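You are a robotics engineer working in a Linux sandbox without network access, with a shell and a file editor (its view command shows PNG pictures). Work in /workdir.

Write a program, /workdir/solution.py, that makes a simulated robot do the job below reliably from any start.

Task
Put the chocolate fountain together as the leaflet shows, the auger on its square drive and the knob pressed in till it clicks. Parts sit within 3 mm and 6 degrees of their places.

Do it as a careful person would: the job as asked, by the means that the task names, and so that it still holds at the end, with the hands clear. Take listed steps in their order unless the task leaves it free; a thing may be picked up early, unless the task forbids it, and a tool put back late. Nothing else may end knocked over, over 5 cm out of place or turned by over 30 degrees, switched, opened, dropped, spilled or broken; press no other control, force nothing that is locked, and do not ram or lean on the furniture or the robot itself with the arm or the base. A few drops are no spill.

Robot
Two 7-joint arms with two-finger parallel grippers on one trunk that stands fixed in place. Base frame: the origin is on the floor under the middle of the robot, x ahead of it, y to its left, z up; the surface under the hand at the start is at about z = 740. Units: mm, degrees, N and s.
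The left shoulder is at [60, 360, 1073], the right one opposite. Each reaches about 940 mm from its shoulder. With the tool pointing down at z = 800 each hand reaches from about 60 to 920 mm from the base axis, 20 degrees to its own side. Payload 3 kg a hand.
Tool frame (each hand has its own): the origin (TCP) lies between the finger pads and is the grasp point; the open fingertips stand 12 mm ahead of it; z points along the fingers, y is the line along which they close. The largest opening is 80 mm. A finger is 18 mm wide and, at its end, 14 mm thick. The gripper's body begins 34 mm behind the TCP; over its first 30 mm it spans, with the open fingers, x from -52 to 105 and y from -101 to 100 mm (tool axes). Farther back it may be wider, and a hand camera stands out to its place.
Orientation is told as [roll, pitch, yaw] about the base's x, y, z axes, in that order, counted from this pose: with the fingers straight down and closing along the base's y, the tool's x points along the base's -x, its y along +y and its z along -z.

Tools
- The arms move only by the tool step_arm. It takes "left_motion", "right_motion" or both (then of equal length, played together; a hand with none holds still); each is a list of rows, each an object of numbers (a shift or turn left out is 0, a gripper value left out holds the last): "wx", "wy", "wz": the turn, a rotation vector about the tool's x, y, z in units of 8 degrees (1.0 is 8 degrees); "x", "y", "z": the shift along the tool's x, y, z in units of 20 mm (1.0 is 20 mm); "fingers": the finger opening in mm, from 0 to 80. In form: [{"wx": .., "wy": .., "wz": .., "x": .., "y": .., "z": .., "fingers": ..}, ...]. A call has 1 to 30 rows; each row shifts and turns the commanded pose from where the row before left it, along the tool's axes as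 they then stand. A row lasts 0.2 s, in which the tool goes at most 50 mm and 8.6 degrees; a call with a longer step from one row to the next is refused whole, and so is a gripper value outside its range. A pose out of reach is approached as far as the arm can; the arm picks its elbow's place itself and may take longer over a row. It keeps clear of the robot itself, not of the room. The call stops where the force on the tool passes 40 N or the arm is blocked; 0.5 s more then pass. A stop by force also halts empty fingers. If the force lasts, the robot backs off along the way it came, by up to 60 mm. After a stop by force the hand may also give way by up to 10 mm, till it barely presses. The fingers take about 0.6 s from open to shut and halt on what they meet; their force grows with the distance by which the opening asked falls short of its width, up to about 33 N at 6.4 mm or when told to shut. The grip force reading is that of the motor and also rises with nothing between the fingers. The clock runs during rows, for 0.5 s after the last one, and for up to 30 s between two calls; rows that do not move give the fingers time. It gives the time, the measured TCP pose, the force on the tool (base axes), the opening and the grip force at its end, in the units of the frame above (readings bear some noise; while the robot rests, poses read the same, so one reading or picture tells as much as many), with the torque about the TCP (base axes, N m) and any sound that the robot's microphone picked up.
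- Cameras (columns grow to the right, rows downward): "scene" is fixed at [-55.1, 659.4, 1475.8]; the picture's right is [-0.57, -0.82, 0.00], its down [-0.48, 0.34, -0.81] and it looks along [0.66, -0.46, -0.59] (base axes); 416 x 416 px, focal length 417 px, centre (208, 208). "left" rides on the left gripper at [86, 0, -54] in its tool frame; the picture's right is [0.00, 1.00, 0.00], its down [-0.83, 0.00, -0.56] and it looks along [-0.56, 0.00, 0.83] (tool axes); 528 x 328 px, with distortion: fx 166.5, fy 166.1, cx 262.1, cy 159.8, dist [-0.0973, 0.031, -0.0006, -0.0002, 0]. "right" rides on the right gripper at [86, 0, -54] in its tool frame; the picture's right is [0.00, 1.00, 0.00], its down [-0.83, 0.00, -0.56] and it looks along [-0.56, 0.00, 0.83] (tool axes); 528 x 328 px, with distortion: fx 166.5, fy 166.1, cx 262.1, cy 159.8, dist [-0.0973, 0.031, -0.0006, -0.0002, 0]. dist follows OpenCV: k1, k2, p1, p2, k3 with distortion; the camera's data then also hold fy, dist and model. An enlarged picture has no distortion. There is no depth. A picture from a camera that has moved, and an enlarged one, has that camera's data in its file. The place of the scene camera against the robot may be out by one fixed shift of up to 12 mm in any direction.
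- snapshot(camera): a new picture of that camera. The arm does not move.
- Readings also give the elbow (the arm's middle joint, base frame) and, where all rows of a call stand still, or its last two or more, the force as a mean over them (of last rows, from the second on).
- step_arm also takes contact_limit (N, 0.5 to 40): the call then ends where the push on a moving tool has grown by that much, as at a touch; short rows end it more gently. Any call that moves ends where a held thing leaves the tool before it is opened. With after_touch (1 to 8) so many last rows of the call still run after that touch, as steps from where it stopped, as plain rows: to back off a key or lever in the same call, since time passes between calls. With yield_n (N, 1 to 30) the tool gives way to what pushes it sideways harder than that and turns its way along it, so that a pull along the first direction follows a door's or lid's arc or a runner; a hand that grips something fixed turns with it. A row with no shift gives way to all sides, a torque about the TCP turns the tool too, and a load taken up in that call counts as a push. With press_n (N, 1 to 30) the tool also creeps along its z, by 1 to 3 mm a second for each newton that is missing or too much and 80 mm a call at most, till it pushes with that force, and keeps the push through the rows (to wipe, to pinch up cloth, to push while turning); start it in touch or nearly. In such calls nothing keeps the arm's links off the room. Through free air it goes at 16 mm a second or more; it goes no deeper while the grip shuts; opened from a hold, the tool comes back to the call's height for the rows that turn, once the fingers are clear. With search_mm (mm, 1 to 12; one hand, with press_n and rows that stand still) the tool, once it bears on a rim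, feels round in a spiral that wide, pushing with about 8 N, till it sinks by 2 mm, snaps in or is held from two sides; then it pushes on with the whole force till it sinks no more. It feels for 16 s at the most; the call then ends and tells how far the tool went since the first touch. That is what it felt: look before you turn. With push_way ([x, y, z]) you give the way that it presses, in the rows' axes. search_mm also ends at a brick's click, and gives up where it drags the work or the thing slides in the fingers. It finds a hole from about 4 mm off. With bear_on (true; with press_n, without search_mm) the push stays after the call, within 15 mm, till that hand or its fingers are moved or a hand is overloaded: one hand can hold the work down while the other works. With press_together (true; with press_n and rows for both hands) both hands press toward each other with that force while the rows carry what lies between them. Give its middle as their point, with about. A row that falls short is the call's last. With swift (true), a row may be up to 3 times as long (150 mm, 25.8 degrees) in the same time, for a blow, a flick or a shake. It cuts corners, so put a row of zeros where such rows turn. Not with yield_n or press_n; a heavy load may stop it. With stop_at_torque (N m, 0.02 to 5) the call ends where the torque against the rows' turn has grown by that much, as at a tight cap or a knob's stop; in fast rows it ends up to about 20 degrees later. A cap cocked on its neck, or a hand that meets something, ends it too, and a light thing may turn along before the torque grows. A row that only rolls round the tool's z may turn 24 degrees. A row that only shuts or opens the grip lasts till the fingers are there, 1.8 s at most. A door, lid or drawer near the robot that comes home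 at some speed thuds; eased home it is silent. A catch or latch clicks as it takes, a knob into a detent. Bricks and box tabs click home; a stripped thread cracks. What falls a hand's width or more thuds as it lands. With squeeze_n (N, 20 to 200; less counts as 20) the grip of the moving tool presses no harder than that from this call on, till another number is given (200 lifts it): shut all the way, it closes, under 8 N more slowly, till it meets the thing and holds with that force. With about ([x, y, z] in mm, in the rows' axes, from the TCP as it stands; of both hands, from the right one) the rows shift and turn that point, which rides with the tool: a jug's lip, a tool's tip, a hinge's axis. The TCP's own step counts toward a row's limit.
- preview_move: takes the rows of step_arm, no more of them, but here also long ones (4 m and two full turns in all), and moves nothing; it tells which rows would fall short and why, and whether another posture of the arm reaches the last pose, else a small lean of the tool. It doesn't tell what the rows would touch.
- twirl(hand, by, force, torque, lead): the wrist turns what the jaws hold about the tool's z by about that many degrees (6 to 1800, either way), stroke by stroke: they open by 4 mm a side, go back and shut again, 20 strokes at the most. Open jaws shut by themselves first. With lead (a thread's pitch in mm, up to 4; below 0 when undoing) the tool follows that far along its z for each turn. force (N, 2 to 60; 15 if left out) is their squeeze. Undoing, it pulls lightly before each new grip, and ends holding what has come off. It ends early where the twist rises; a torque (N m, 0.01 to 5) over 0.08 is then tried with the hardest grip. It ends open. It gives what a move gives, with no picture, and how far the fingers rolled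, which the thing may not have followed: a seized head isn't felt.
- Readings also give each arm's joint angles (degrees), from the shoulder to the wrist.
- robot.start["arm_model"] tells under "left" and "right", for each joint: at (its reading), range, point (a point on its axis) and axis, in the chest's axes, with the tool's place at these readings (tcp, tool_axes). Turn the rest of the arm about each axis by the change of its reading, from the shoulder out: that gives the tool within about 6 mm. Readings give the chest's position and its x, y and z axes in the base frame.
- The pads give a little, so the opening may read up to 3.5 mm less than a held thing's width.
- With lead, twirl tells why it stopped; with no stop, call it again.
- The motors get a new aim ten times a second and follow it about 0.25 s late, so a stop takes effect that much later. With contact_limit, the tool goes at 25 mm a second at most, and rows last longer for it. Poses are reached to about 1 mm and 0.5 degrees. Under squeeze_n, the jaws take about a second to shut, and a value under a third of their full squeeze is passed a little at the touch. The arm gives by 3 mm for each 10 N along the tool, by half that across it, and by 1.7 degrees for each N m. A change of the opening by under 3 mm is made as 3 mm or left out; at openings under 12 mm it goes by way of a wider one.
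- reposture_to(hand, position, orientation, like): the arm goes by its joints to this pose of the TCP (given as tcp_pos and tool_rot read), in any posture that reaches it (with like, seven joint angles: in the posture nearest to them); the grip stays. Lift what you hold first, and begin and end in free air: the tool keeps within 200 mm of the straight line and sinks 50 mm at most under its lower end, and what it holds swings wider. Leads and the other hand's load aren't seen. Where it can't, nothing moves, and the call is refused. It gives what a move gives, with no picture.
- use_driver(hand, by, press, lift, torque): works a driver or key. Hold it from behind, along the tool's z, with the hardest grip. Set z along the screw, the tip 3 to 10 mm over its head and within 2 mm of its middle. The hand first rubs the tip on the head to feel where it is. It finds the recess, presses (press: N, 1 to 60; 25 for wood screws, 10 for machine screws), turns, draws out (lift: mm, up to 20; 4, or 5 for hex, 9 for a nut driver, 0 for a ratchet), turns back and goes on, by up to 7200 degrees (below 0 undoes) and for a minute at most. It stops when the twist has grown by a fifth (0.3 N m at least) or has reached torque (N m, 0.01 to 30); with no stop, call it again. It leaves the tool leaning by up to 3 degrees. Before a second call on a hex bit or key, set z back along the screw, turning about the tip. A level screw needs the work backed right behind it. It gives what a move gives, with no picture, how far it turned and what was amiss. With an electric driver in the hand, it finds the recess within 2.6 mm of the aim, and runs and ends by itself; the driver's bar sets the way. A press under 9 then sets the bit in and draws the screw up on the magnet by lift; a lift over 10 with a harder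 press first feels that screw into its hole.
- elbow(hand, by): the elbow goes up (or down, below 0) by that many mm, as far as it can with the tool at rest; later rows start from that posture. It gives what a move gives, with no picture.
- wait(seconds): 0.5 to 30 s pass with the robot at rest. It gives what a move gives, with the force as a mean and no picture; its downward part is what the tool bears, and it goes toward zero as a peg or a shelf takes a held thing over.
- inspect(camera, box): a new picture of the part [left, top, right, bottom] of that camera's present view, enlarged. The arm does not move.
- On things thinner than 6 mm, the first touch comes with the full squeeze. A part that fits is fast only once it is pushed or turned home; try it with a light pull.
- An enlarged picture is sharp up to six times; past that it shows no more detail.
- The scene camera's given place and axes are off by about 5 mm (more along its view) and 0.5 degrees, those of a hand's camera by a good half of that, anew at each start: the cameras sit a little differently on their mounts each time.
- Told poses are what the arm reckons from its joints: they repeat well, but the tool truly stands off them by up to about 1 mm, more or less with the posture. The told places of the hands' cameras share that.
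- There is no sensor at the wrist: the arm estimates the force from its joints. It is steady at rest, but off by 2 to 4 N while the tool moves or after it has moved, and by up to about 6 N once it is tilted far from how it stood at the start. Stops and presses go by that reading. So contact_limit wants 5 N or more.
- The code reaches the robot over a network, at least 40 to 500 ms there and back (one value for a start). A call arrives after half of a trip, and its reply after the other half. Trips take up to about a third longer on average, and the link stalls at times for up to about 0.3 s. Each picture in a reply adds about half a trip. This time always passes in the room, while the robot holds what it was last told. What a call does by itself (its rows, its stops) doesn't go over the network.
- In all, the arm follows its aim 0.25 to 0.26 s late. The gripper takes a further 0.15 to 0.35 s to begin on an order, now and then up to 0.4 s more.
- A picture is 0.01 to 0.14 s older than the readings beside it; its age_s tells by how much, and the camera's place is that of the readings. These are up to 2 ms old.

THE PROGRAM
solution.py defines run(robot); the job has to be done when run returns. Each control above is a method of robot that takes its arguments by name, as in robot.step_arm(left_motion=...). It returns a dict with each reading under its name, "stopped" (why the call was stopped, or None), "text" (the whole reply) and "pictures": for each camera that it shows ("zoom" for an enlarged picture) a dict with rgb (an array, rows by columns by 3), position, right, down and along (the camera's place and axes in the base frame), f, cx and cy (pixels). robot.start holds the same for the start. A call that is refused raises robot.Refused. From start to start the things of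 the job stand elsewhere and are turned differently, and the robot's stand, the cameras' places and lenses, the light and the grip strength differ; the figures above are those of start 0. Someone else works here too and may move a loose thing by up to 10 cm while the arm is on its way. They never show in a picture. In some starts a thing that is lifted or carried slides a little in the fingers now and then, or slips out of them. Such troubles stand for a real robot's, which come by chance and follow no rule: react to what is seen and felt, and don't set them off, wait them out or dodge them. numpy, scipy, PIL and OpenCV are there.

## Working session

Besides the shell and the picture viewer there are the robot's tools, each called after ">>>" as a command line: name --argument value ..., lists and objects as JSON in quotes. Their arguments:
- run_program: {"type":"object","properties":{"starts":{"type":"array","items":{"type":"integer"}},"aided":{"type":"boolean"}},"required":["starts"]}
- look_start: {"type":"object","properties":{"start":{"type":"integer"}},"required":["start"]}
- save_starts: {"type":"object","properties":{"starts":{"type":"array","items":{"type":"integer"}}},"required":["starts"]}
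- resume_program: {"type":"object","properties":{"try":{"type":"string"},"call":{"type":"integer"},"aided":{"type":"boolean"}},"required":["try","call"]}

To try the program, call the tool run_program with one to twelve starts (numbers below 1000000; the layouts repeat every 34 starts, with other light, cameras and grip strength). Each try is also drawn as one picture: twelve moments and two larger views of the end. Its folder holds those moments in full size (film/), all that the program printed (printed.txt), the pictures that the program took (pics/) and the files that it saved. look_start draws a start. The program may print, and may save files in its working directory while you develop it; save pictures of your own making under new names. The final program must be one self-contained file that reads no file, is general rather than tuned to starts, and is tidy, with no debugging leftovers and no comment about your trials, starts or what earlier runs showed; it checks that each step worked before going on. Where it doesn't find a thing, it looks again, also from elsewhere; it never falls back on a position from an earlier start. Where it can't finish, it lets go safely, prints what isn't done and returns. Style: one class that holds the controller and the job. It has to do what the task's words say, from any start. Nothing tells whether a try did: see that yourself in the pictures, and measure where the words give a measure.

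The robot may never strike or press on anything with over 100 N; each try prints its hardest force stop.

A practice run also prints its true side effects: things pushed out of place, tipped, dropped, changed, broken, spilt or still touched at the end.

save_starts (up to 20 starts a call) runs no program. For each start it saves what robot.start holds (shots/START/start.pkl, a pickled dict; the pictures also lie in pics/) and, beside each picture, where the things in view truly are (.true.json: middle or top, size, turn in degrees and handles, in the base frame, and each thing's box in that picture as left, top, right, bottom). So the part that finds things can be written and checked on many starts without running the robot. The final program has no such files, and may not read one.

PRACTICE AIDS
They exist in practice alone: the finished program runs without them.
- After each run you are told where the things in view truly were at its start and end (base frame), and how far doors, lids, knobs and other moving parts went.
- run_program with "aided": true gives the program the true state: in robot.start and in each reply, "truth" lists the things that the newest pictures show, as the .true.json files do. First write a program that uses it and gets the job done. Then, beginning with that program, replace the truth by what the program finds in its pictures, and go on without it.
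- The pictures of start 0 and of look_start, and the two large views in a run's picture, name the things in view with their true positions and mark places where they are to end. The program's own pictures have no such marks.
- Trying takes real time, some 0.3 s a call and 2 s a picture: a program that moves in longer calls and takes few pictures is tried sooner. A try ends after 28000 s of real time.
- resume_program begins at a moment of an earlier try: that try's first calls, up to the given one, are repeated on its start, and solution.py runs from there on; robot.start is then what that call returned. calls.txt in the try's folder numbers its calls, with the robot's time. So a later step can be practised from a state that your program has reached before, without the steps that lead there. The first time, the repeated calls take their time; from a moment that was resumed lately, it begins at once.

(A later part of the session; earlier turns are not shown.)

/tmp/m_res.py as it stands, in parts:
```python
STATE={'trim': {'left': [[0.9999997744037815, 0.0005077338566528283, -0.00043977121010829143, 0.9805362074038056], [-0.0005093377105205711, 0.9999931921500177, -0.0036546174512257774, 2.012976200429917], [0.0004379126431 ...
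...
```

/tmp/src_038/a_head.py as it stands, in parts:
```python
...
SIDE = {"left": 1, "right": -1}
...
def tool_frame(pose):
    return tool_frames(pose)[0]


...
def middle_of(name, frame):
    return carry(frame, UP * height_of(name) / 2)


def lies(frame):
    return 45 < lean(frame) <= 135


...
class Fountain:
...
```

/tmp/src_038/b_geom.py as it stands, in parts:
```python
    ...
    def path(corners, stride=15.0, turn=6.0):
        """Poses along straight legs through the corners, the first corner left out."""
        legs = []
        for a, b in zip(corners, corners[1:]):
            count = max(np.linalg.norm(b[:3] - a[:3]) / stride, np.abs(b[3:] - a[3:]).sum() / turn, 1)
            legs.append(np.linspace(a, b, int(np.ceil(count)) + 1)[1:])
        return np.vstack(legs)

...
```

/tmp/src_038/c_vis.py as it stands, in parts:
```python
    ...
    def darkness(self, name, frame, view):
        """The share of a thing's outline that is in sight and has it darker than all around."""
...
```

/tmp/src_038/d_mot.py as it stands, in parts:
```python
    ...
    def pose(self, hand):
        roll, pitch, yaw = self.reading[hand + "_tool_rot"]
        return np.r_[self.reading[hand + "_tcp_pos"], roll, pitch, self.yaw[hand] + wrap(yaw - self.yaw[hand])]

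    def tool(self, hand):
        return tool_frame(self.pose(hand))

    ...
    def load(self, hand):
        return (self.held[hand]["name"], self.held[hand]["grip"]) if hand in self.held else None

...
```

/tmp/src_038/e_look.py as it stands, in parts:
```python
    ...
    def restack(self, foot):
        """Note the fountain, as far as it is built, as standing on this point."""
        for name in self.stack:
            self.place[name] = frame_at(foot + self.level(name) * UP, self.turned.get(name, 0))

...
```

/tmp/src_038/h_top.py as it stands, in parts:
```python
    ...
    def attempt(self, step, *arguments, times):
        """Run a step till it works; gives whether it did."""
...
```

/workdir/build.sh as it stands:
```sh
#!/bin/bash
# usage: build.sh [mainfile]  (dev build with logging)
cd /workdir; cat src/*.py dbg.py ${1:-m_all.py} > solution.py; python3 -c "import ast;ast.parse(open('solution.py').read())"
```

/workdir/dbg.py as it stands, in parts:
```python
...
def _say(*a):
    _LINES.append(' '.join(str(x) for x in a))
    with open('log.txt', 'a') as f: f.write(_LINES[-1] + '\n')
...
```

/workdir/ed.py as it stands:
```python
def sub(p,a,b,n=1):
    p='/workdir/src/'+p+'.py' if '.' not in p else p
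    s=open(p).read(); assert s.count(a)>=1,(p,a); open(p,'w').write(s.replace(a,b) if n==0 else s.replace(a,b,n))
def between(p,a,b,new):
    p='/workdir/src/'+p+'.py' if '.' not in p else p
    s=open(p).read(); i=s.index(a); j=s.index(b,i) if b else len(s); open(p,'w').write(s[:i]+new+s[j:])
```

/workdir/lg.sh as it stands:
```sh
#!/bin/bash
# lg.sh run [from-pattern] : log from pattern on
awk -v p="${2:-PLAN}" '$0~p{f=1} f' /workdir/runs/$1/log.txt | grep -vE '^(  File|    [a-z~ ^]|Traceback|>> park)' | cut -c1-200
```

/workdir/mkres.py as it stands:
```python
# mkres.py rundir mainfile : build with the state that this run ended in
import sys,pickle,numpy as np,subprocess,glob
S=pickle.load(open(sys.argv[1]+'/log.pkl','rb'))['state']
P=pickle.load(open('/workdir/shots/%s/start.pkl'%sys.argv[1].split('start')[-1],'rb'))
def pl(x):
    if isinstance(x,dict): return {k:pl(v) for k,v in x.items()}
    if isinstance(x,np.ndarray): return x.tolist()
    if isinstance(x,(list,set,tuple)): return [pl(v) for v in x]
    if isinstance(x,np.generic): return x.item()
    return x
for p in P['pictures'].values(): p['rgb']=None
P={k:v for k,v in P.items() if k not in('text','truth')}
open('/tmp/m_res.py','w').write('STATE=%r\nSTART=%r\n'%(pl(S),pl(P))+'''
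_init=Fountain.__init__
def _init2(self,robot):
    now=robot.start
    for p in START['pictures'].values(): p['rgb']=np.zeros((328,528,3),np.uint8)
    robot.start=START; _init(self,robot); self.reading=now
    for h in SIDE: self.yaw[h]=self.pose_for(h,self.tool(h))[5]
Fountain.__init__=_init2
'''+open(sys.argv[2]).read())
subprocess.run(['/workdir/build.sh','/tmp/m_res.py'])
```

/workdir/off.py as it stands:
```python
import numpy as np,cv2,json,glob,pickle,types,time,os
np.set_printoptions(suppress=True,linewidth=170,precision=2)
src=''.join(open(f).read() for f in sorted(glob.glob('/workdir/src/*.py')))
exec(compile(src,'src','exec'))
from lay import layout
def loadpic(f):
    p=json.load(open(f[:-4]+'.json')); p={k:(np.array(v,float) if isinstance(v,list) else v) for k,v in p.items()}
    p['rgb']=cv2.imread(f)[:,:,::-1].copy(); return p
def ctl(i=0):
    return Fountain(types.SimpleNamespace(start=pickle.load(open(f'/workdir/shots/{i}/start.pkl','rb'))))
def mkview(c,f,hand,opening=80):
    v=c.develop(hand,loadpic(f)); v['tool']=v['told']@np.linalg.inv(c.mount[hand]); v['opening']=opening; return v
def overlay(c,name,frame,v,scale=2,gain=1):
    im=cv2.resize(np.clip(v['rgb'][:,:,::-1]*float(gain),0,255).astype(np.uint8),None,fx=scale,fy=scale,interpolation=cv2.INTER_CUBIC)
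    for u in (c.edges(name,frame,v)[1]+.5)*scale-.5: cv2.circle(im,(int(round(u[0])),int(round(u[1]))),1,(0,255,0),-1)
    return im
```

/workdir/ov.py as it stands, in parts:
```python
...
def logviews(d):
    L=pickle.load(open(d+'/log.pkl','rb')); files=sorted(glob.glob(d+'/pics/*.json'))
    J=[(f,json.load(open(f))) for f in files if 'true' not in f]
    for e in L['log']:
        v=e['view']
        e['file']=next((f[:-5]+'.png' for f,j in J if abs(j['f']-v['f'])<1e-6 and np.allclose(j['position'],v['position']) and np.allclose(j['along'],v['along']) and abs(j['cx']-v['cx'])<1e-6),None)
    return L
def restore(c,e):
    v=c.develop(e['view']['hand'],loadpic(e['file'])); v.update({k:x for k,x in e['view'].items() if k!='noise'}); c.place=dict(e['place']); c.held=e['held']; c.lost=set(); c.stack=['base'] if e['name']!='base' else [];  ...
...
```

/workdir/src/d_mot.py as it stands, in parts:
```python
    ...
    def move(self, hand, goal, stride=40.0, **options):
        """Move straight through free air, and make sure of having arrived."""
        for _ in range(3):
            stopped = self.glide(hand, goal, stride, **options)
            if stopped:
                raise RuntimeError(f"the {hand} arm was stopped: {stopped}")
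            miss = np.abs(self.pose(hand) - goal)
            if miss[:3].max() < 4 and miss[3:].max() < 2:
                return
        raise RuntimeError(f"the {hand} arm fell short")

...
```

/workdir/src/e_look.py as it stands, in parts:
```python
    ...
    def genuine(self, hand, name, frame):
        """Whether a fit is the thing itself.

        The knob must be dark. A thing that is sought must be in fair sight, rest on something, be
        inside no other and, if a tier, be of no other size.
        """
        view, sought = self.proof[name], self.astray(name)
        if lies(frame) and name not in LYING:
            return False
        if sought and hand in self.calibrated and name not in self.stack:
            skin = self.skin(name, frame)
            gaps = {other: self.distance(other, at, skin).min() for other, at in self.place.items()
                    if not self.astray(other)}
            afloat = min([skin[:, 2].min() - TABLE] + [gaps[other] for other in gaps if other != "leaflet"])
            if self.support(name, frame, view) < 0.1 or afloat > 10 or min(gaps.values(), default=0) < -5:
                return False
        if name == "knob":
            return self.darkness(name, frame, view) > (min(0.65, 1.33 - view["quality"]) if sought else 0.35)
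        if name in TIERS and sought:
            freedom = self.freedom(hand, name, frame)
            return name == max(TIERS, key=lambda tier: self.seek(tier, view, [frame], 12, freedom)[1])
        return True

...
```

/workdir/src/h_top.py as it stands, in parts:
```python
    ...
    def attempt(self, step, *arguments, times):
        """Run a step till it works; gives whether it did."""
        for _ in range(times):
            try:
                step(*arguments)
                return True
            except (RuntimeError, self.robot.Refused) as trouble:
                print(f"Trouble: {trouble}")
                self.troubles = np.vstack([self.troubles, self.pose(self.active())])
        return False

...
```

```bash
cd /workdir && rm -rf /tmp/src_038 && cp -r src /tmp/src_038 && ./lg.sh 038_start22 | sed -n 1,26p | cut -c1-170; grep -nE '!!' runs/029_start110/log.txt | head; grep -A8 -m1 'knob slipped' runs/029_start110/log.txt | cut -c1-150; python3 -c "
import pickle;S=pickle.load(open('runs/029_start110/log.pkl','rb'));print(S['state']['stack'],S['state']['lost'],S['state']['held'],S['truth']['knob'],list(S['state']['place']))"
```

```text
PLAN large tier right [ 616.  -180.7  755.    -0.     0.    45. ] merit 3 gap 4 18
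>> pick
   #11 t292 r n3 [ 617.1 -182.9  820.3] [ 0.  -0.1 44.7] F [ 0.  -0.8 -0.4] w 0.0 J [ -2  30  19 119 -17  33 -15] dE [ 14 -48  -5]  
   #12 t293 r n4 [ 616.2 -180.5  784.6] [ 0.1  0.  45.2] F [-0.5 -0.6 -0.1] w 0.0 J [  0  35  17 118 -20  30 -14] dE [ 15 -50  -4]  
  #13 seek large tier r q0.80 [ 615.9 -180.5  773.3] lean 179.9 yaw 111.3 d [-0.1  0.3  1.3] truth d[-1.1  1.5  1.3] yaw 84.0 tilt 180 0.2s
   #14 t297 r n9 [ 616.  -180.9  755.1] [ 0.1  0.  45.2] F [-0.5 -0.2  0.6] w 0.0 J [  1  39  15 116 -21  27 -13] dE [ 15 -51  -5] {'contact_limit': 8} 
   #15 t303 r n3 [ 616.  -180.9  755.1] [ 0.1  0.  44.7] F [-0.4  0.3  0.4] w 18.4 J [  1  39  15 116 -21  27 -13] dE [ 15 -51  -5]  
   #16 t305 r n6 [ 616.6 -180.5  795.3] [ 0.1  0.1 44.7] F [-0.1  0.2 -1.2] w 18.6 J [  0  34  17 118 -19  31 -14] dE [ 15 -49  -4]  
   #17 t307 r n3 [ 617.  -216.3  804.8] [ 0.1  0.  45.2] F [-1.3  0.4 -1.6] w 18.6 J [ -4  31  18 121 -18  31 -19] dE [ 11 -49  -4]  
   #18 t310 r n12 [ 614.3 -179.7 1131. ] [ 0.  -0.1 45.2] F [-0.3 -0.5 -2.1] w 18.9 J [ -6   4  25 105  -2  71 -26] dE [ 3 -8  0]  
   #19 t315 r n19 [ 561.3    0.6 1129.1] [ -0.4 -74.8  90. ] F [-1.8 -4.3  1.5] w 18.9 J [   2    3   21  122   90   62 -123] dE [ 2 -5  0]  
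   #20 t320 l n24 [ 561.9   83.5 1109.8] [ -0.5 -65.  -90.4] F [-0.6 -1.4  1.3] w 79.7 J [  86   -2  -71  126   74   64 -118] dE [2 9 0]  
   #21 t322 l n4 [ 561.2   49.9 1120.2] [ -0.5 -65.5 -89.9] F [-1.4 -1.2  0.8] w 79.7 J [  87    0  -69  124   77   62 -117] dE [0 2 0]  
  #22 seek large tier l q0.86 [ 561.2  -14.5 1133.9] lean 105.7 yaw -90.6 d [0.1 1.1 0.2] truth d[ 0.4  0.9 -0.4] yaw 162.0 tilt 105 0.2s
   #23 t324 l n3 [ 561.2   49.9 1120.2] [ -0.5 -65.5 -89.8] F [-1.5 -1.2  0.9] w 70.5 J [  87    0  -69  124   77   62 -117] dE [0 2 0]  
   #24 t326 l n2 [ 562.    40.7 1122.5] [  0.8 -65.4 -91.4] F [-0.9 -0.9  0.8] w 70.5 J [  87    1  -68  123   78   63 -117] dE [-2 -4 -1]  
   #25 t328 l n6 [ 562.2   22.3 1127.6] [ -0.3 -65.9 -90.5] F [ 0.5  0.2 -0.1] w 70.5 J [  87    3  -67  122   81   63 -116] dE [ -5 -12   0] {'contact_limit': 8} 
   #26 t330 l n3 [ 561.7   22.  1127.5] [ -0.3 -66.  -90.1] F [-0.7 -0.5  0.5] w 51.6 J [  87    2  -67  122   81   62 -116] dE [ -4 -10  -1]  
   #27 t332 r n3 [ 561.3    0.8 1129.5] [ -1.3 -74.9  91.3] F [-1.1 -3.9  1.2] w 0.0 J [   2    3   21  122   89   62 -123] dE [ 2 -6  0]  
   #28 t335 r n10 [ 559.6  -61.5 1147.1] [ -1.3 -74.9  91.3] F [-1.  -2.2  2. ] w 0.0 J [  -2   -2   16  126   85   70 -122] dE [-2  2  0]  
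   #29 t337 r n3 [ 559.6  -61.3 1147. ] [ -1.3 -74.9  91.2] F [-0.9 -2.1  1.8] w 79.9 J [  -2   -2   16  126   85   70 -122] dE [0 3 0]  
>> set_down left
   #30 t343 r n25 [ 338.6 -470.  1081.1] [ 0.1 -0.1 -0.1] F [ 0.2  0.1 -0.3] w 79.9 J [-50 -52  25 157  21  73 -41] dE [ 62 114 -22]  
   #31 t344 r n0 [ 339.  -470.6 1081.4] [ 0.1 -0.1 -0.1] ELBOW J [-38 -49  15 158  12  70 -32] dE [32 66 -7] 
   #32 t352 l n18 [ 403.4   77.2 1126.7] [  0.    0.  -44.2] F [-1.8 -1.1  0.2] w 51.6 J [ 48 -20  -8 132  -3  68  -2] dE [11 13  0]  
   #33 t355 l n11 [402.5  77.2 826.7] [  0.3  39.8 -44.1] F [-2.9 -1.  -0.5] w 51.6 J [ 49  29  -8 117   1  74  -5] dE [-12 -15  -1]  
55:!! calibrate the right camera's views of the base disagree
335:!! pick the small tier slipped out of the fingers
425:!! put the knob slipped out of the fingers
469:!! fit the knob isn't where it was
585:!! survey can't find the knob
653:!! fit the knob isn't where it was
675:!! pick the knob isn't where it was
707:!! pick the knob isn't where it was
787:!! fit the knob isn't where it was
829:!! fit the knob isn't where it was
!! put the knob slipped out of the fingers
>> fit knob
   #318 t544 l n2 [ 653.6  127.1 1111. ] [ -0.4  -5.3 -16. ] F [-0.1 -1.4  0.3] w 79.8 J [13 11  9 99 -2 64  7] dE [3 7 0]  
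  #320 seek knob l q0.85 [838.2  88.  751. ] lean 90.0 yaw -90.5 d [ 13.7 -23.8   0. ] truth d[-0.6  0.5  0. ] yaw -1.0 tilt 90 0.7s
  #321 seek knob l q0.00 [ 558.5 -128.2  751. ] lean 90.0 yaw 180.0 d [0. 0. 0.] truth d[-261.  -235.2    0. ] yaw -1.0 tilt 90 0.4s
  #322 seek knob l q0.48 [853.1 291.9 771. ] lean 90.0 yaw -108.5 d [14.6 -7.8  0. ] truth d[ 20.3 203.4  20. ] yaw -1.0 tilt 90 0.7s
  #323 seek knob l q0.52 [841.2 316.2 801. ] lean 90.0 yaw 77.7 d [24.7 26.4 -0. ] truth d[ -2.  190.1  50. ] yaw -1.0 tilt 90 0.8s
  #324 seek knob l q0.00 [648.1 -10.2 801. ] lean 90.0 yaw -78.0 d [ 37.6 -20.    0. ] truth d[-195.   -98.2   50. ] yaw -1.0 tilt 90 0.4s
  #325 seek knob l q0.51 [812.4 267.2 831. ] lean 90.0 yaw -90.9 d [ 17.9 -16.6   0. ] truth d[-26.3 179.7  80. ] yaw -1.0 tilt 90 0.8s
['base', 'basin', 'auger', 'column', 'large tier', 'middle tier', 'small tier', 'crown'] {'knob'} {} {'name': 'crown knob', 'centre': [839.0, 107.0, 751.0], 'size': [22.0, 22.0, 39.0], 'yaw': -1.0, 'tilt': 90, 'foot_top_z': [738.0, 764.0], 'n': 879} ['leaflet', 'base', 'auger stand', 'knob stand', 'tub', 'basin', 'auger', 'column', 'large tier', 'middle tier', 'small tier', 'crown', 'knob']
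```

```bash
cd /workdir && python3 - <<'EOF'
from ed import *
sub('d_mot','''            miss = np.abs(self.pose(hand) - goal)
            if miss[:3].max() < 4 and miss[3:].max() < 2:
''','''            miss = np.linalg.inv(tool_frame(goal)) @ self.tool(hand)
            if np.abs(miss[:3, 3]).max() < 4 and Rotation.from_matrix(miss[:3, :3]).magnitude() < np.radians(2.5):
''')
sub('h_top','except (RuntimeError, self.robot.Refused) as trouble:','except Exception as trouble:')
EOF
cat >> dbg.py <<'EOF'
_att = Fountain.attempt
def _att2(self, step, *a, times):
    def s(*a):
        try: step(*a)
        except RuntimeError: raise
        except Exception: _say('BUG', _tb.format_exc()); print('BUG', _tb.format_exc()[-200:]); raise
    return _att(self, s, *a, times=times)
Fountain.attempt = _att2
EOF
cat > /tmp/m_r.py <<'EOF'

def _main(c):
    c.trim={h:np.array(v) for h,v in STATE['trim'].items()}; c.place={n:np.array(v) for n,v in STATE['place'].items()}
    c.calibrated=set(SIDE); c.turned=STATE['turned']; c.stack=list(STATE['stack']); c.restack(c.place['base'][:3,3])
    n='knob'; c.lost={n}; c.fallen={n}
    print(c.attempt(c.fit,n,times=6))
EOF
python3 mkres.py runs/029_start110 /tmp/m_r.py
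```

```text
(no output)
```

>>> resume_program --try "029_start110" --call 317 --aided true

```text
start 110: the program ran to its end; ended at 739 s after 137 calls; force stops 0; side effects: none; picture: runs/039_start110/film.png
truly, at the start (base frame, mm): fountain base middle [559.0, 0.0, 778.0], turned 150.0 degrees; fountain basin middle [575.0, 217.0, 757.0], turned -178.0 degrees; auger middle [788.0, 130.0, 837.0], turned -94.0 degrees; fountain column middle [744.0, 25.0, 824.0], turned 52.0 degrees; large fountain tier middle [582.0, -208.0, 756.0], turned -18.0 degrees; middle fountain tier middle [806.0, -292.0, 756.0], turned 135.0 degrees; small fountain tier middle [530.0, -366.0, 756.0], turned 101.0 degrees; fountain crown middle [716.0, 230.0, 753.0], turned 0.0 degrees; crown knob middle [661.0, 344.0, 751.0], turned -96.0 degrees; auger stand middle [788.0, 130.0, 761.0], turned -94.0 degrees; knob stand middle [765.0, 345.0, 750.0], turned -90.0 degrees; leaflet middle [947.0, 284.0, 873.0], turned -91.0 degrees
truly, at the end (base frame, mm): fountain base middle [647.0, -49.0, 778.0], turned 151.0 degrees; fountain basin middle [647.0, -50.0, 807.0], turned 122.0 degrees; fountain column middle [647.0, -50.0, 878.0], turned 158.0 degrees; large fountain tier middle [647.0, -50.0, 850.0], turned -26.0 degrees; middle fountain tier middle [647.0, -51.0, 888.0], turned 161.0 degrees; small fountain tier middle [648.0, -51.0, 924.0], turned 152.0 degrees; fountain crown middle [647.0, -51.0, 966.0], turned -15.0 degrees; crown knob middle [839.0, 107.0, 751.0], turned -1.0 degrees; auger stand middle [789.0, 132.0, 761.0], turned -94.0 degrees; leaflet middle [948.0, 284.0, 873.0], turned -91.0 degrees; knob stand middle [765.0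, 345.0, 750.0], turned -90.0 degrees
Trouble: the knob isn't where it was
Trouble: the knob isn't where it was
Trouble: the knob isn't where it was
Trouble: the knob isn't where it was
Trouble: the knob isn't where it was
Trouble: the fingers met something on their way to the knob
False
clock 739 calls 137 cpu 95 stack 8 click False
```

```bash
cd /workdir && grep -nE 'seek knob|!!|PLAN|STOP' runs/039_start110/log.txt | grep -vE 'q0\.[0-4]' | cut -c1-190 | head -60
```

```text
3:  #3 seek knob l q0.81 [838.1  88.2 751. ] lean 90.0 yaw -90.4 d [ 13.6 -23.7   0. ] truth d[-0.7  0.7  0. ] yaw -1.0 tilt 90 0.7s
7:  #7 seek knob l q0.52 [841.3 316.3 801. ] lean 90.0 yaw 76.9 d [24.8 26.4 -0. ] truth d[ -2.1 190.3  50. ] yaw -1.0 tilt 90 0.8s
10:  #10 seek knob l q0.56 [888.9 391.  831. ] lean 90.0 yaw 23.2 d [24.4 -0.9 -0. ] truth d[ 32.  276.3  80. ] yaw -1.0 tilt 90 0.7s
14:  #14 seek knob r q0.56 [807.8  41.  751. ] lean 90.0 yaw -106.0 d [ 11.3 -26.2  -0. ] truth d[-25.9 -47.3  -0. ] yaw -1.0 tilt 90 0.9s
22:  #23 seek knob l q0.77 [839.2  87.5 751. ] lean 90.0 yaw -90.6 d [ 12.7 -24.2  -0. ] truth d[ 0.4 -0.  -0. ] yaw -1.0 tilt 90 0.8s
23:  #24 seek knob l q0.62 [851.6 324.9 771. ] lean 90.0 yaw 109.0 d [13.1 27.2 -0. ] truth d[ 18.9 199.4  20. ] yaw -1.0 tilt 90 0.5s
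24:  #25 seek knob l q0.70 [825.3 312.  801. ] lean 90.0 yaw 112.7 d [12.8 26.3  0. ] truth d[ -6.2 187.   50. ] yaw -1.0 tilt 90 0.6s
31:  #34 seek knob l q0.69 [839.2 132.  751. ] lean 90.0 yaw 88.4 d [14.7  6.9  0. ] truth d[-0.3  5.5  0. ] yaw -1.0 tilt 90 0.5s
32:  #35 seek knob l q0.80 [833.8 162.  751. ] lean 90.0 yaw -3.7 d [ 21.3 -13.1  -0. ] truth d[-24.6  56.3  -0. ] yaw -1.0 tilt 90 0.5s
34:  #37 seek knob l q0.59 [863.  332.8 771. ] lean 90.0 yaw 78.1 d [24.5 11.7 -0. ] truth d[ 20.  206.7  20. ] yaw -1.0 tilt 90 0.7s
36:  #39 seek knob l q0.62 [833.9 299.4 801. ] lean 90.0 yaw -94.4 d [ 21.4 -27.7  -0. ] truth d[ -3.6 211.9  50. ] yaw -1.0 tilt 90 0.8s
39:  #42 seek knob l q0.54 [888.5 395.2 831. ] lean 90.0 yaw -2.2 d [26.  -5.9  0. ] truth d[ 30. 289.  80.] yaw -1.0 tilt 90 0.8s
41:  #45 seek knob l q0.63 [838.8  87.3 751. ] lean 90.0 yaw -91.1 d [ 16.3 -10.5  -0. ] truth d[ 0.2 -0.2 -0. ] yaw -1.0 tilt 90 0.6s
42:  #46 seek knob l q0.60 [840.6 133.  751. ] lean 90.0 yaw 90.5 d [16.1  5.2  0. ] truth d[1.7 6.5 0. ] yaw -1.0 tilt 90 0.6s
43:  #47 seek knob l q0.56 [865.3 330.9 771. ] lean 90.0 yaw 77.3 d [22.8 11.1 -0. ] truth d[ 22.  204.9  20. ] yaw -1.0 tilt 90 0.9s
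45:  #49 seek knob l q0.53 [824.8 285.  831. ] lean 90.0 yaw -90.8 d [ 18.3 -16.8  -0. ] truth d[-13.9 197.4  80. ] yaw -1.0 tilt 90 1.3s
51:  #57 seek knob l q0.50 [839.8 166.9 751. ] lean 90.0 yaw 13.2 d [ 27.3 -11.6  -0. ] truth d[-18.2  55.4  -0. ] yaw -1.0 tilt 90 0.5s
52:  #58 seek knob l q0.90 [838.5  87.8 751. ] lean 90.0 yaw -91.8 d [ 10.  -22.7  -0. ] truth d[ 0.1  0.2 -0. ] yaw -1.0 tilt 90 0.5s
55:  #61 seek knob l q0.58 [820.7 287.1 801. ] lean 90.0 yaw -97.7 d [ 18.2 -27.4  -0. ] truth d[-15.7 199.4  50. ] yaw -1.0 tilt 90 0.6s
62:  #69 seek knob r q0.51 [ 597.8 -116.8  831. ] lean 90.0 yaw 161.9 d [ 3.3  2.9 -0. ] truth d[-222.7 -229.8   80. ] yaw -1.0 tilt 90 1.1s
64:  #72 seek knob r q0.81 [839.4  86.8 751. ] lean 90.0 yaw -87.4 d [ 16.9 -22.9   0. ] truth d[-0.5 -0.7  0. ] yaw -1.0 tilt 90 0.7s
68:  #75 seek knob l q0.88 [839.2  86.7 751.1] lean 90.0 yaw -91.2 d [  1.5 -39.1   0.1] truth d[ 0.6 -0.8  0.1] yaw -1.0 tilt 90 1.1s
69:PLAN knob left [837.3 106.2 761.    8.  -12.  -16.2] merit -12 gap 3 40
73:  #78 seek knob l q0.91 [838.8  87.1 751. ] lean 90.0 yaw -91.0 d [ -1.1 -38.6   0. ] truth d[ 0.1 -0.5  0. ] yaw -1.0 tilt 90 0.4s
74:!! pick the knob isn't where it was
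77:  #81 seek knob l q0.86 [839.1  87.5 751. ] lean 90.0 yaw -90.8 d [ 18.6 -12.5   0. ] truth d[ 0.4 -0.   0. ] yaw -1.0 tilt 90 1.0s
81:  #83 seek knob l q0.94 [838.5  87.1 751.1] lean 90.0 yaw -91.1 d [ -1.2 -39.3   0.1] truth d[-0.1 -0.4  0.1] yaw -1.0 tilt 90 0.9s
82:PLAN knob left [835.5 106.9 762.    8.  -24.  -16.1] merit -12 gap 5 40
86:  #86 seek knob l q0.82 [839.1  87.  751. ] lean 90.0 yaw -91.0 d [ -0.1 -39.2   0. ] truth d[ 0.4 -0.6  0. ] yaw -1.0 tilt 90 0.4s
87:!! pick the knob isn't where it was
90:  #89 seek knob l q0.71 [838.8  87.4 751. ] lean 90.0 yaw -90.2 d [ 18.3 -11.6   0. ] truth d[-0.2 -0.1  0. ] yaw -1.0 tilt 90 0.9s
91:  #90 seek knob l q0.58 [840.1 126.5 751. ] lean 90.0 yaw -90.6 d [17.6 -6.5 -0. ] truth d[ 1.3 39.  -0. ] yaw -1.0 tilt 90 0.8s
94:  #93 seek knob l q0.57 [833.5  87.7 771. ] lean 90.0 yaw -93.9 d [ 21.  -15.2  -0. ] truth d[-4.1  0.1 20. ] yaw -1.0 tilt 90 1.0s
98:  #97 seek knob l q0.52 [893.4 393.1 831. ] lean 90.0 yaw 41.5 d [24.9 10.2 -0. ] truth d[ 39.8 273.2  80. ] yaw -1.0 tilt 90 0.5s
105:  #105 seek knob l q0.83 [839.3  87.6 751. ] lean 90.0 yaw -90.3 d [ 12.8 -24.1  -0. ] truth d[ 0.4  0.1 -0. ] yaw -1.0 tilt 90 0.6s
109:  #108 seek knob l q0.96 [838.1  86.9 751. ] lean 90.0 yaw -91.3 d [ -1.4 -39.7   0. ] truth d[-0.5 -0.6  0. ] yaw -1.0 tilt 90 1.0s
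110:PLAN knob left [835.2 106.7 762.    8.  -24.  -16.3] merit -18 gap 5 40
114:  #111 seek knob l q0.80 [839.   87.  751.1] lean 90.0 yaw -91.1 d [  0.  -38.9   0.1] truth d[ 0.4 -0.5  0.1] yaw -1.0 tilt 90 0.4s
115:!! pick the knob isn't where it was
118:  #114 seek knob l q0.75 [838.8  87.3 751. ] lean 90.0 yaw -90.4 d [ 18.3 -12.5  -0. ] truth d[-0.1 -0.2 -0. ] yaw -1.0 tilt 90 1.0s
122:  #116 seek knob l q0.94 [838.5  87.  751.1] lean 90.0 yaw -90.8 d [ -0.5 -39.4   0.1] truth d[-0.2 -0.5  0.1] yaw -1.0 tilt 90 1.1s
123:PLAN knob left [836.5 106.4 761.    8.  -12.  -15.8] merit -18 gap 4 40
127:  #119 seek knob l q0.96 [838.4  87.1 751.1] lean 90.0 yaw -91.3 d [ -0.6 -38.9   0.1] truth d[-0.1 -0.4  0.1] yaw -1.0 tilt 90 0.4s
128:!! pick the knob isn't where it was
131:  #122 seek knob l q0.80 [839.2  87.4 751. ] lean 90.0 yaw -90.5 d [ 18.7 -12.4   0. ] truth d[ 0.4 -0.1  0. ] yaw -1.0 tilt 90 0.9s
135:  #124 seek knob l q0.96 [838.4  87.3 751.1] lean 90.0 yaw -91.0 d [ -1.2 -39.1   0.1] truth d[-0.3 -0.2  0.1] yaw -1.0 tilt 90 1.1s
136:PLAN knob left [835.3 107.  762.    8.  -24.  -16. ] merit -24 gap 5 40
140:  #127 seek knob l q0.80 [839.1  87.  751.1] lean 90.0 yaw -91.1 d [  0.  -39.3   0.1] truth d[ 0.4 -0.5  0.1] yaw -1.0 tilt 90 0.4s
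141:!! pick the knob isn't where it was
144:  #130 seek knob l q0.80 [838.8  87.4 751. ] lean 90.0 yaw -90.3 d [ 18.3 -13.    0. ] truth d[-0.1 -0.1  0. ] yaw -1.0 tilt 90 1.1s
148:  #132 seek knob l q0.94 [838.8  87.  751.1] lean 90.0 yaw -90.9 d [ -0.2 -39.4   0.1] truth d[ 0.1 -0.5  0.1] yaw -1.0 tilt 90 1.2s
149:PLAN knob left [836.9 106.4 761.    8.  -12.  -15.9] merit -24 gap 4 40
153:  #135 seek knob l q0.88 [838.1  86.9 751.1] lean 90.0 yaw -93.0 d [ -1.3 -39.1   0.1] truth d[ 0.2 -0.7  0.1] yaw -1.0 tilt 90 0.4s
154:   #136 t738 l n9 [837.3 105.4 768.1] [  8.  -12.2 -17.7] F [-1.4 -1.1  0.4] w 57.7 J [ 18  71   2  53 -14  45  11] dE [1 3 0] {'contact_limit': 8} STOP stopped in row 9 (the force on th
156:!! pick the fingers met something on their way to the knob
```

```bash
cd /workdir && python3 ov.py runs/039_start110 3 0.8 78 119 135 >/dev/null; cat t_dark.py | head -30; sed -n 150,158p runs/039_start110/log.txt | cut -c1-220; python3 -c "
import pickle,numpy as np;np.set_printoptions(precision=1,suppress=True);S=pickle.load(open('runs/039_start110/log.pkl','rb'))
for n in ('leaflet','auger stand'): F=S['state']['place'][n]; print(n,F[:3,3],np.degrees(np.arctan2(F[1,0],F[0,0])),S['truth'][n])"
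```

```text
from t_refit import *
from multiprocessing import Pool
def one(d):
    c=ctl(0); out=[]
    for e in logviews(d)['log']:
        if e['name']=='knob' and e['truth'] and e['file'] and e['reach']>=16 and e['q']>0.58:
            v=restore(c,e); c.place.pop('knob',None); c.stack=list(c.place)
            err=np.linalg.norm(middle_of('knob',e['F'])-e['truth']['centre']); sk=c.skin('knob',e['F'])
            gaps={o:float(c.distance(o,at,sk).min()) for o,at in c.place.items()}
            borne=min([sk[:,2].min()-TABLE]+[g for o,g in gaps.items() if o!='leaflet'])
            c.stack=['base']
            out.append((d[5:],e['n'],e['q'],err,c.darkness('knob',e['F'],v),c.support('knob',e['F'],v),min(gaps.values(),default=0),borne,e['F'][2,3],len(gaps)))
    return out
if __name__=='__main__':
    R=sum(Pool(os.cpu_count()).map(one,[d for d in sorted(glob.glob('runs/02*')) if os.path.exists(d+'/log.pkl')]),[])
    pickle.dump(R,open('/tmp/dark.pkl','wb'))
>> pick
   #133 t733 l n3 [837.3 107.3 826.1] [  7.8 -11.9 -15.2] F [-0.7 -0.8  0.3] w 57.7 J [ 18  64   2  57 -14  48  13] dE [1 3 0]  
   #134 t735 l n4 [836.8 106.6 790.3] [  8.3 -12.1 -15.8] F [ 1.7 -0.1  1.5] w 57.7 J [ 19  68   1  55 -14  46  13] dE [1 2 0]  
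  #135 seek knob l q0.88 [838.1  86.9 751.1] lean 90.0 yaw -93.0 d [ -1.3 -39.1   0.1] truth d[ 0.2 -0.7  0.1] yaw -1.0 tilt 90 0.4s
   #136 t738 l n9 [837.3 105.4 768.1] [  8.  -12.2 -17.7] F [-1.4 -1.1  0.4] w 57.7 J [ 18  71   2  53 -14  45  11] dE [1 3 0] {'contact_limit': 8} STOP stopped in row 9 (the force on the tool changed by as much as w
   #137 t739 l n3 [837.9 105.5 798.2] [  7.9 -12.2 -17.8] F [ 0.6 -1.2  1.3] w 57.7 J [ 18  67   2  56 -14  46  11] dE [ 1  3 -1]  
!! pick the fingers met something on their way to the knob
leaflet [853.1 286.3 740. ] -1.0978636402338895 {'name': 'leaflet', 'centre': [948.0, 284.0, 873.0], 'size': [420.0, 193.0, 265.0], 'yaw': -91.0, 'tilt': 0, 'foot_top_z': [740.0, 1005.0], 'n': 137}
auger stand [789.  130.5 740. ] 175.99273164487718 {'name': 'auger stand', 'centre': [789.0, 132.0, 761.0], 'size': [80.0, 80.0, 42.0], 'yaw': -94.0, 'tilt': 0, 'foot_top_z': [740.0, 782.0], 'n': 137}
```

View /tmp/m.png

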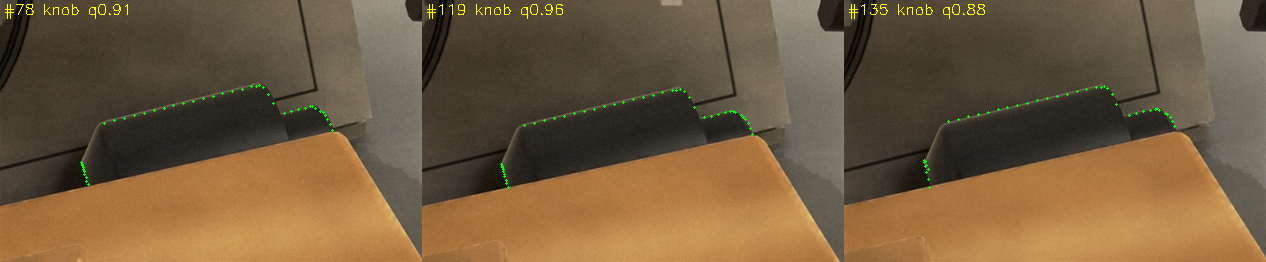

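```bash
cd /workdir && python3 - <<'EOF'
from ed import *
sub('e_look','''> (min(0.65, 1.33 - view["quality"]) if sought else 0.35)''','''> min(0.65, 1.33 - view["quality"]) - (0 if sought else 0.33)''')
EOF
awk 'length>120' src/*.py; cat > /tmp/t_d.py <<'EOF'
from t_refit import *
from multiprocessing import Pool
def one(d):
    c=ctl(0); out=[]
    for e in logviews(d)['log']:
        if e['name']=='knob' and e['truth'] and e['file'] and e['reach'] in (4,10) and e['q']>0.45 and lies(e['F']) and not e['held']:
            v=restore(c,e); c.stack=list(c.place); c.lost=set()
            err=np.linalg.norm(middle_of('knob',e['F'])-e['truth']['centre'])
            out.append((d[5:],e['n'],round(e['q'],2),round(err,1),round(c.darkness('knob',e['F'],v),2)))
    return out
if __name__=='__main__':
    R=sum(Pool(os.cpu_count()).map(one,[d for d in sorted(glob.glob('runs/02[589]*')+glob.glob('runs/039*')) if os.path.exists(d+'/log.pkl')]),[])
    print(len(R))
    for r in R:
        if r[3]>4 or r[4]<0.5: print(r, r[4]>min(.65,1.33-r[2])-.33)
EOF
cp /tmp/t_d.py t_d2.py; ./build.sh; python3 t_d2.py 2>&1 | tail -40
```

```text
200
('025_start74', 216, np.float64(0.8), np.float64(0.7), np.float64(0.45)) True
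('025_start74', 219, np.float64(0.74), np.float64(0.7), np.float64(0.4)) True
('029_start108', 237, np.float64(0.8), np.float64(1.6), np.float64(0.45)) True
('029_start108', 240, np.float64(0.82), np.float64(1.7), np.float64(0.39)) True
('029_start110', 553, np.float64(0.46), np.float64(207.7), np.float64(0.37)) True
('029_start110', 555, np.float64(0.48), np.float64(210.8), np.float64(0.51)) True
('029_start110', 568, np.float64(0.93), np.float64(0.5), np.float64(0.46)) True
('029_start110', 570, np.float64(0.96), np.float64(0.5), np.float64(0.38)) True
('029_start110', 573, np.float64(0.93), np.float64(0.4), np.float64(0.34)) True
('029_start110', 597, np.float64(0.94), np.float64(0.3), np.float64(0.46)) True
('029_start110', 600, np.float64(0.78), np.float64(1.5), np.float64(0.28)) True
('029_start110', 676, np.float64(0.47), np.float64(206.8), np.float64(0.39)) True
('029_start110', 678, np.float64(0.49), np.float64(211.3), np.float64(0.37)) True
('029_start110', 680, np.float64(0.48), np.float64(211.5), np.float64(0.5)) True
('029_start116', 253, np.float64(0.77), np.float64(0.1), np.float64(0.47)) True
('029_start116', 256, np.float64(0.74), np.float64(0.6), np.float64(0.38)) True
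('039_start110', 75, np.float64(0.88), np.float64(1.0), np.float64(0.45)) True
('039_start110', 78, np.float64(0.91), np.float64(0.5), np.float64(0.34)) True
('039_start110', 83, np.float64(0.94), np.float64(0.4), np.float64(0.46)) True
('039_start110', 86, np.float64(0.82), np.float64(0.7), np.float64(0.26)) True
('039_start110', 108, np.float64(0.96), np.float64(0.8), np.float64(0.46)) True
('039_start110', 111, np.float64(0.8), np.float64(0.7), np.float64(0.26)) True
('039_start110', 116, np.float64(0.94), np.float64(0.6), np.float64(0.4)) True
('039_start110', 119, np.float64(0.96), np.float64(0.5), np.float64(0.34)) True
('039_start110', 124, np.float64(0.96), np.float64(0.4), np.float64(0.45)) True
('039_start110', 127, np.float64(0.8), np.float64(0.7), np.float64(0.26)) True
('039_start110', 132, np.float64(0.94), np.float64(0.6), np.float64(0.39)) True
('039_start110', 135, np.float64(0.88), np.float64(0.7), np.float64(0.36)) True
```

```bash
cd /workdir && sed -i 's/times=6/times=8/' /tmp/m_r.py && python3 mkres.py runs/029_start110 /tmp/m_r.py
```

```text
(no output)
```

>>> resume_program --try "029_start110" --call 317 --aided true

```text
start 110: the program ran to its end; ended at 727 s after 111 calls; force stops 0; side effects: none; picture: runs/040_start110/film.png
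truly, at the start (base frame, mm): fountain base middle [559.0, 0.0, 778.0], turned 150.0 degrees; fountain basin middle [575.0, 217.0, 757.0], turned -178.0 degrees; auger middle [788.0, 130.0, 837.0], turned -94.0 degrees; fountain column middle [744.0, 25.0, 824.0], turned 52.0 degrees; large fountain tier middle [582.0, -208.0, 756.0], turned -18.0 degrees; middle fountain tier middle [806.0, -292.0, 756.0], turned 135.0 degrees; small fountain tier middle [530.0, -366.0, 756.0], turned 101.0 degrees; fountain crown middle [716.0, 230.0, 753.0], turned 0.0 degrees; crown knob middle [661.0, 344.0, 751.0], turned -96.0 degrees; auger stand middle [788.0, 130.0, 761.0], turned -94.0 degrees; knob stand middle [765.0, 345.0, 750.0], turned -90.0 degrees; leaflet middle [947.0, 284.0, 873.0], turned -91.0 degrees
truly, at the end (base frame, mm): fountain base middle [647.0, -49.0, 778.0], turned 151.0 degrees; fountain basin middle [648.0, -50.0, 807.0], turned 122.0 degrees; fountain column middle [647.0, -50.0, 878.0], turned 158.0 degrees; large fountain tier middle [647.0, -50.0, 850.0], turned -26.0 degrees; middle fountain tier middle [647.0, -51.0, 888.0], turned 161.0 degrees; small fountain tier middle [648.0, -51.0, 924.0], turned 152.0 degrees; fountain crown middle [647.0, -50.0, 966.0], turned -15.0 degrees; crown knob middle [647.0, -50.0, 977.0], turned 167.0 degrees; auger stand middle [789.0, 132.0, 761.0], turned -94.0 degrees
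Trouble: the fingers met something on their way to the knob
Trouble: the knob isn't where it was
Trouble: the fingers met something on their way to the knob
True
clock 727 calls 111 cpu 53 stack 9 click True
```

```bash
cd /workdir && ./build.sh && cat m_all.py sm.sh
```

```text
def _main(c):
    c.build()
#!/bin/bash
# sm.sh NNN : short summary of each try of a run
for d in /workdir/runs/$1_start*; do echo "== $(basename $d) $(tail -1 $d/printed.txt)"; grep -E '^(!!|MOVED|PLAN)|search_mm|heard|Error' $d/log.txt | sed -E 's/^PLAN ([a-z]{3})[a-z ]*(left|right) \[ *([-0-9.]+) +([-0-9.]+) +[-0-9.]+ +([-0-9.]+) +([-0-9.]+) +([-0-9.]+) *\] merit ([-0-9]+) gap ([-0-9]+).*/\1:\2 p\6 g\9;/; s/left/L/; s/right/R/' | cut -c1-150 | awk '/;$/{printf "%s ",$0; next}{print ""; print $0}' | grep -v '^$'; done
```

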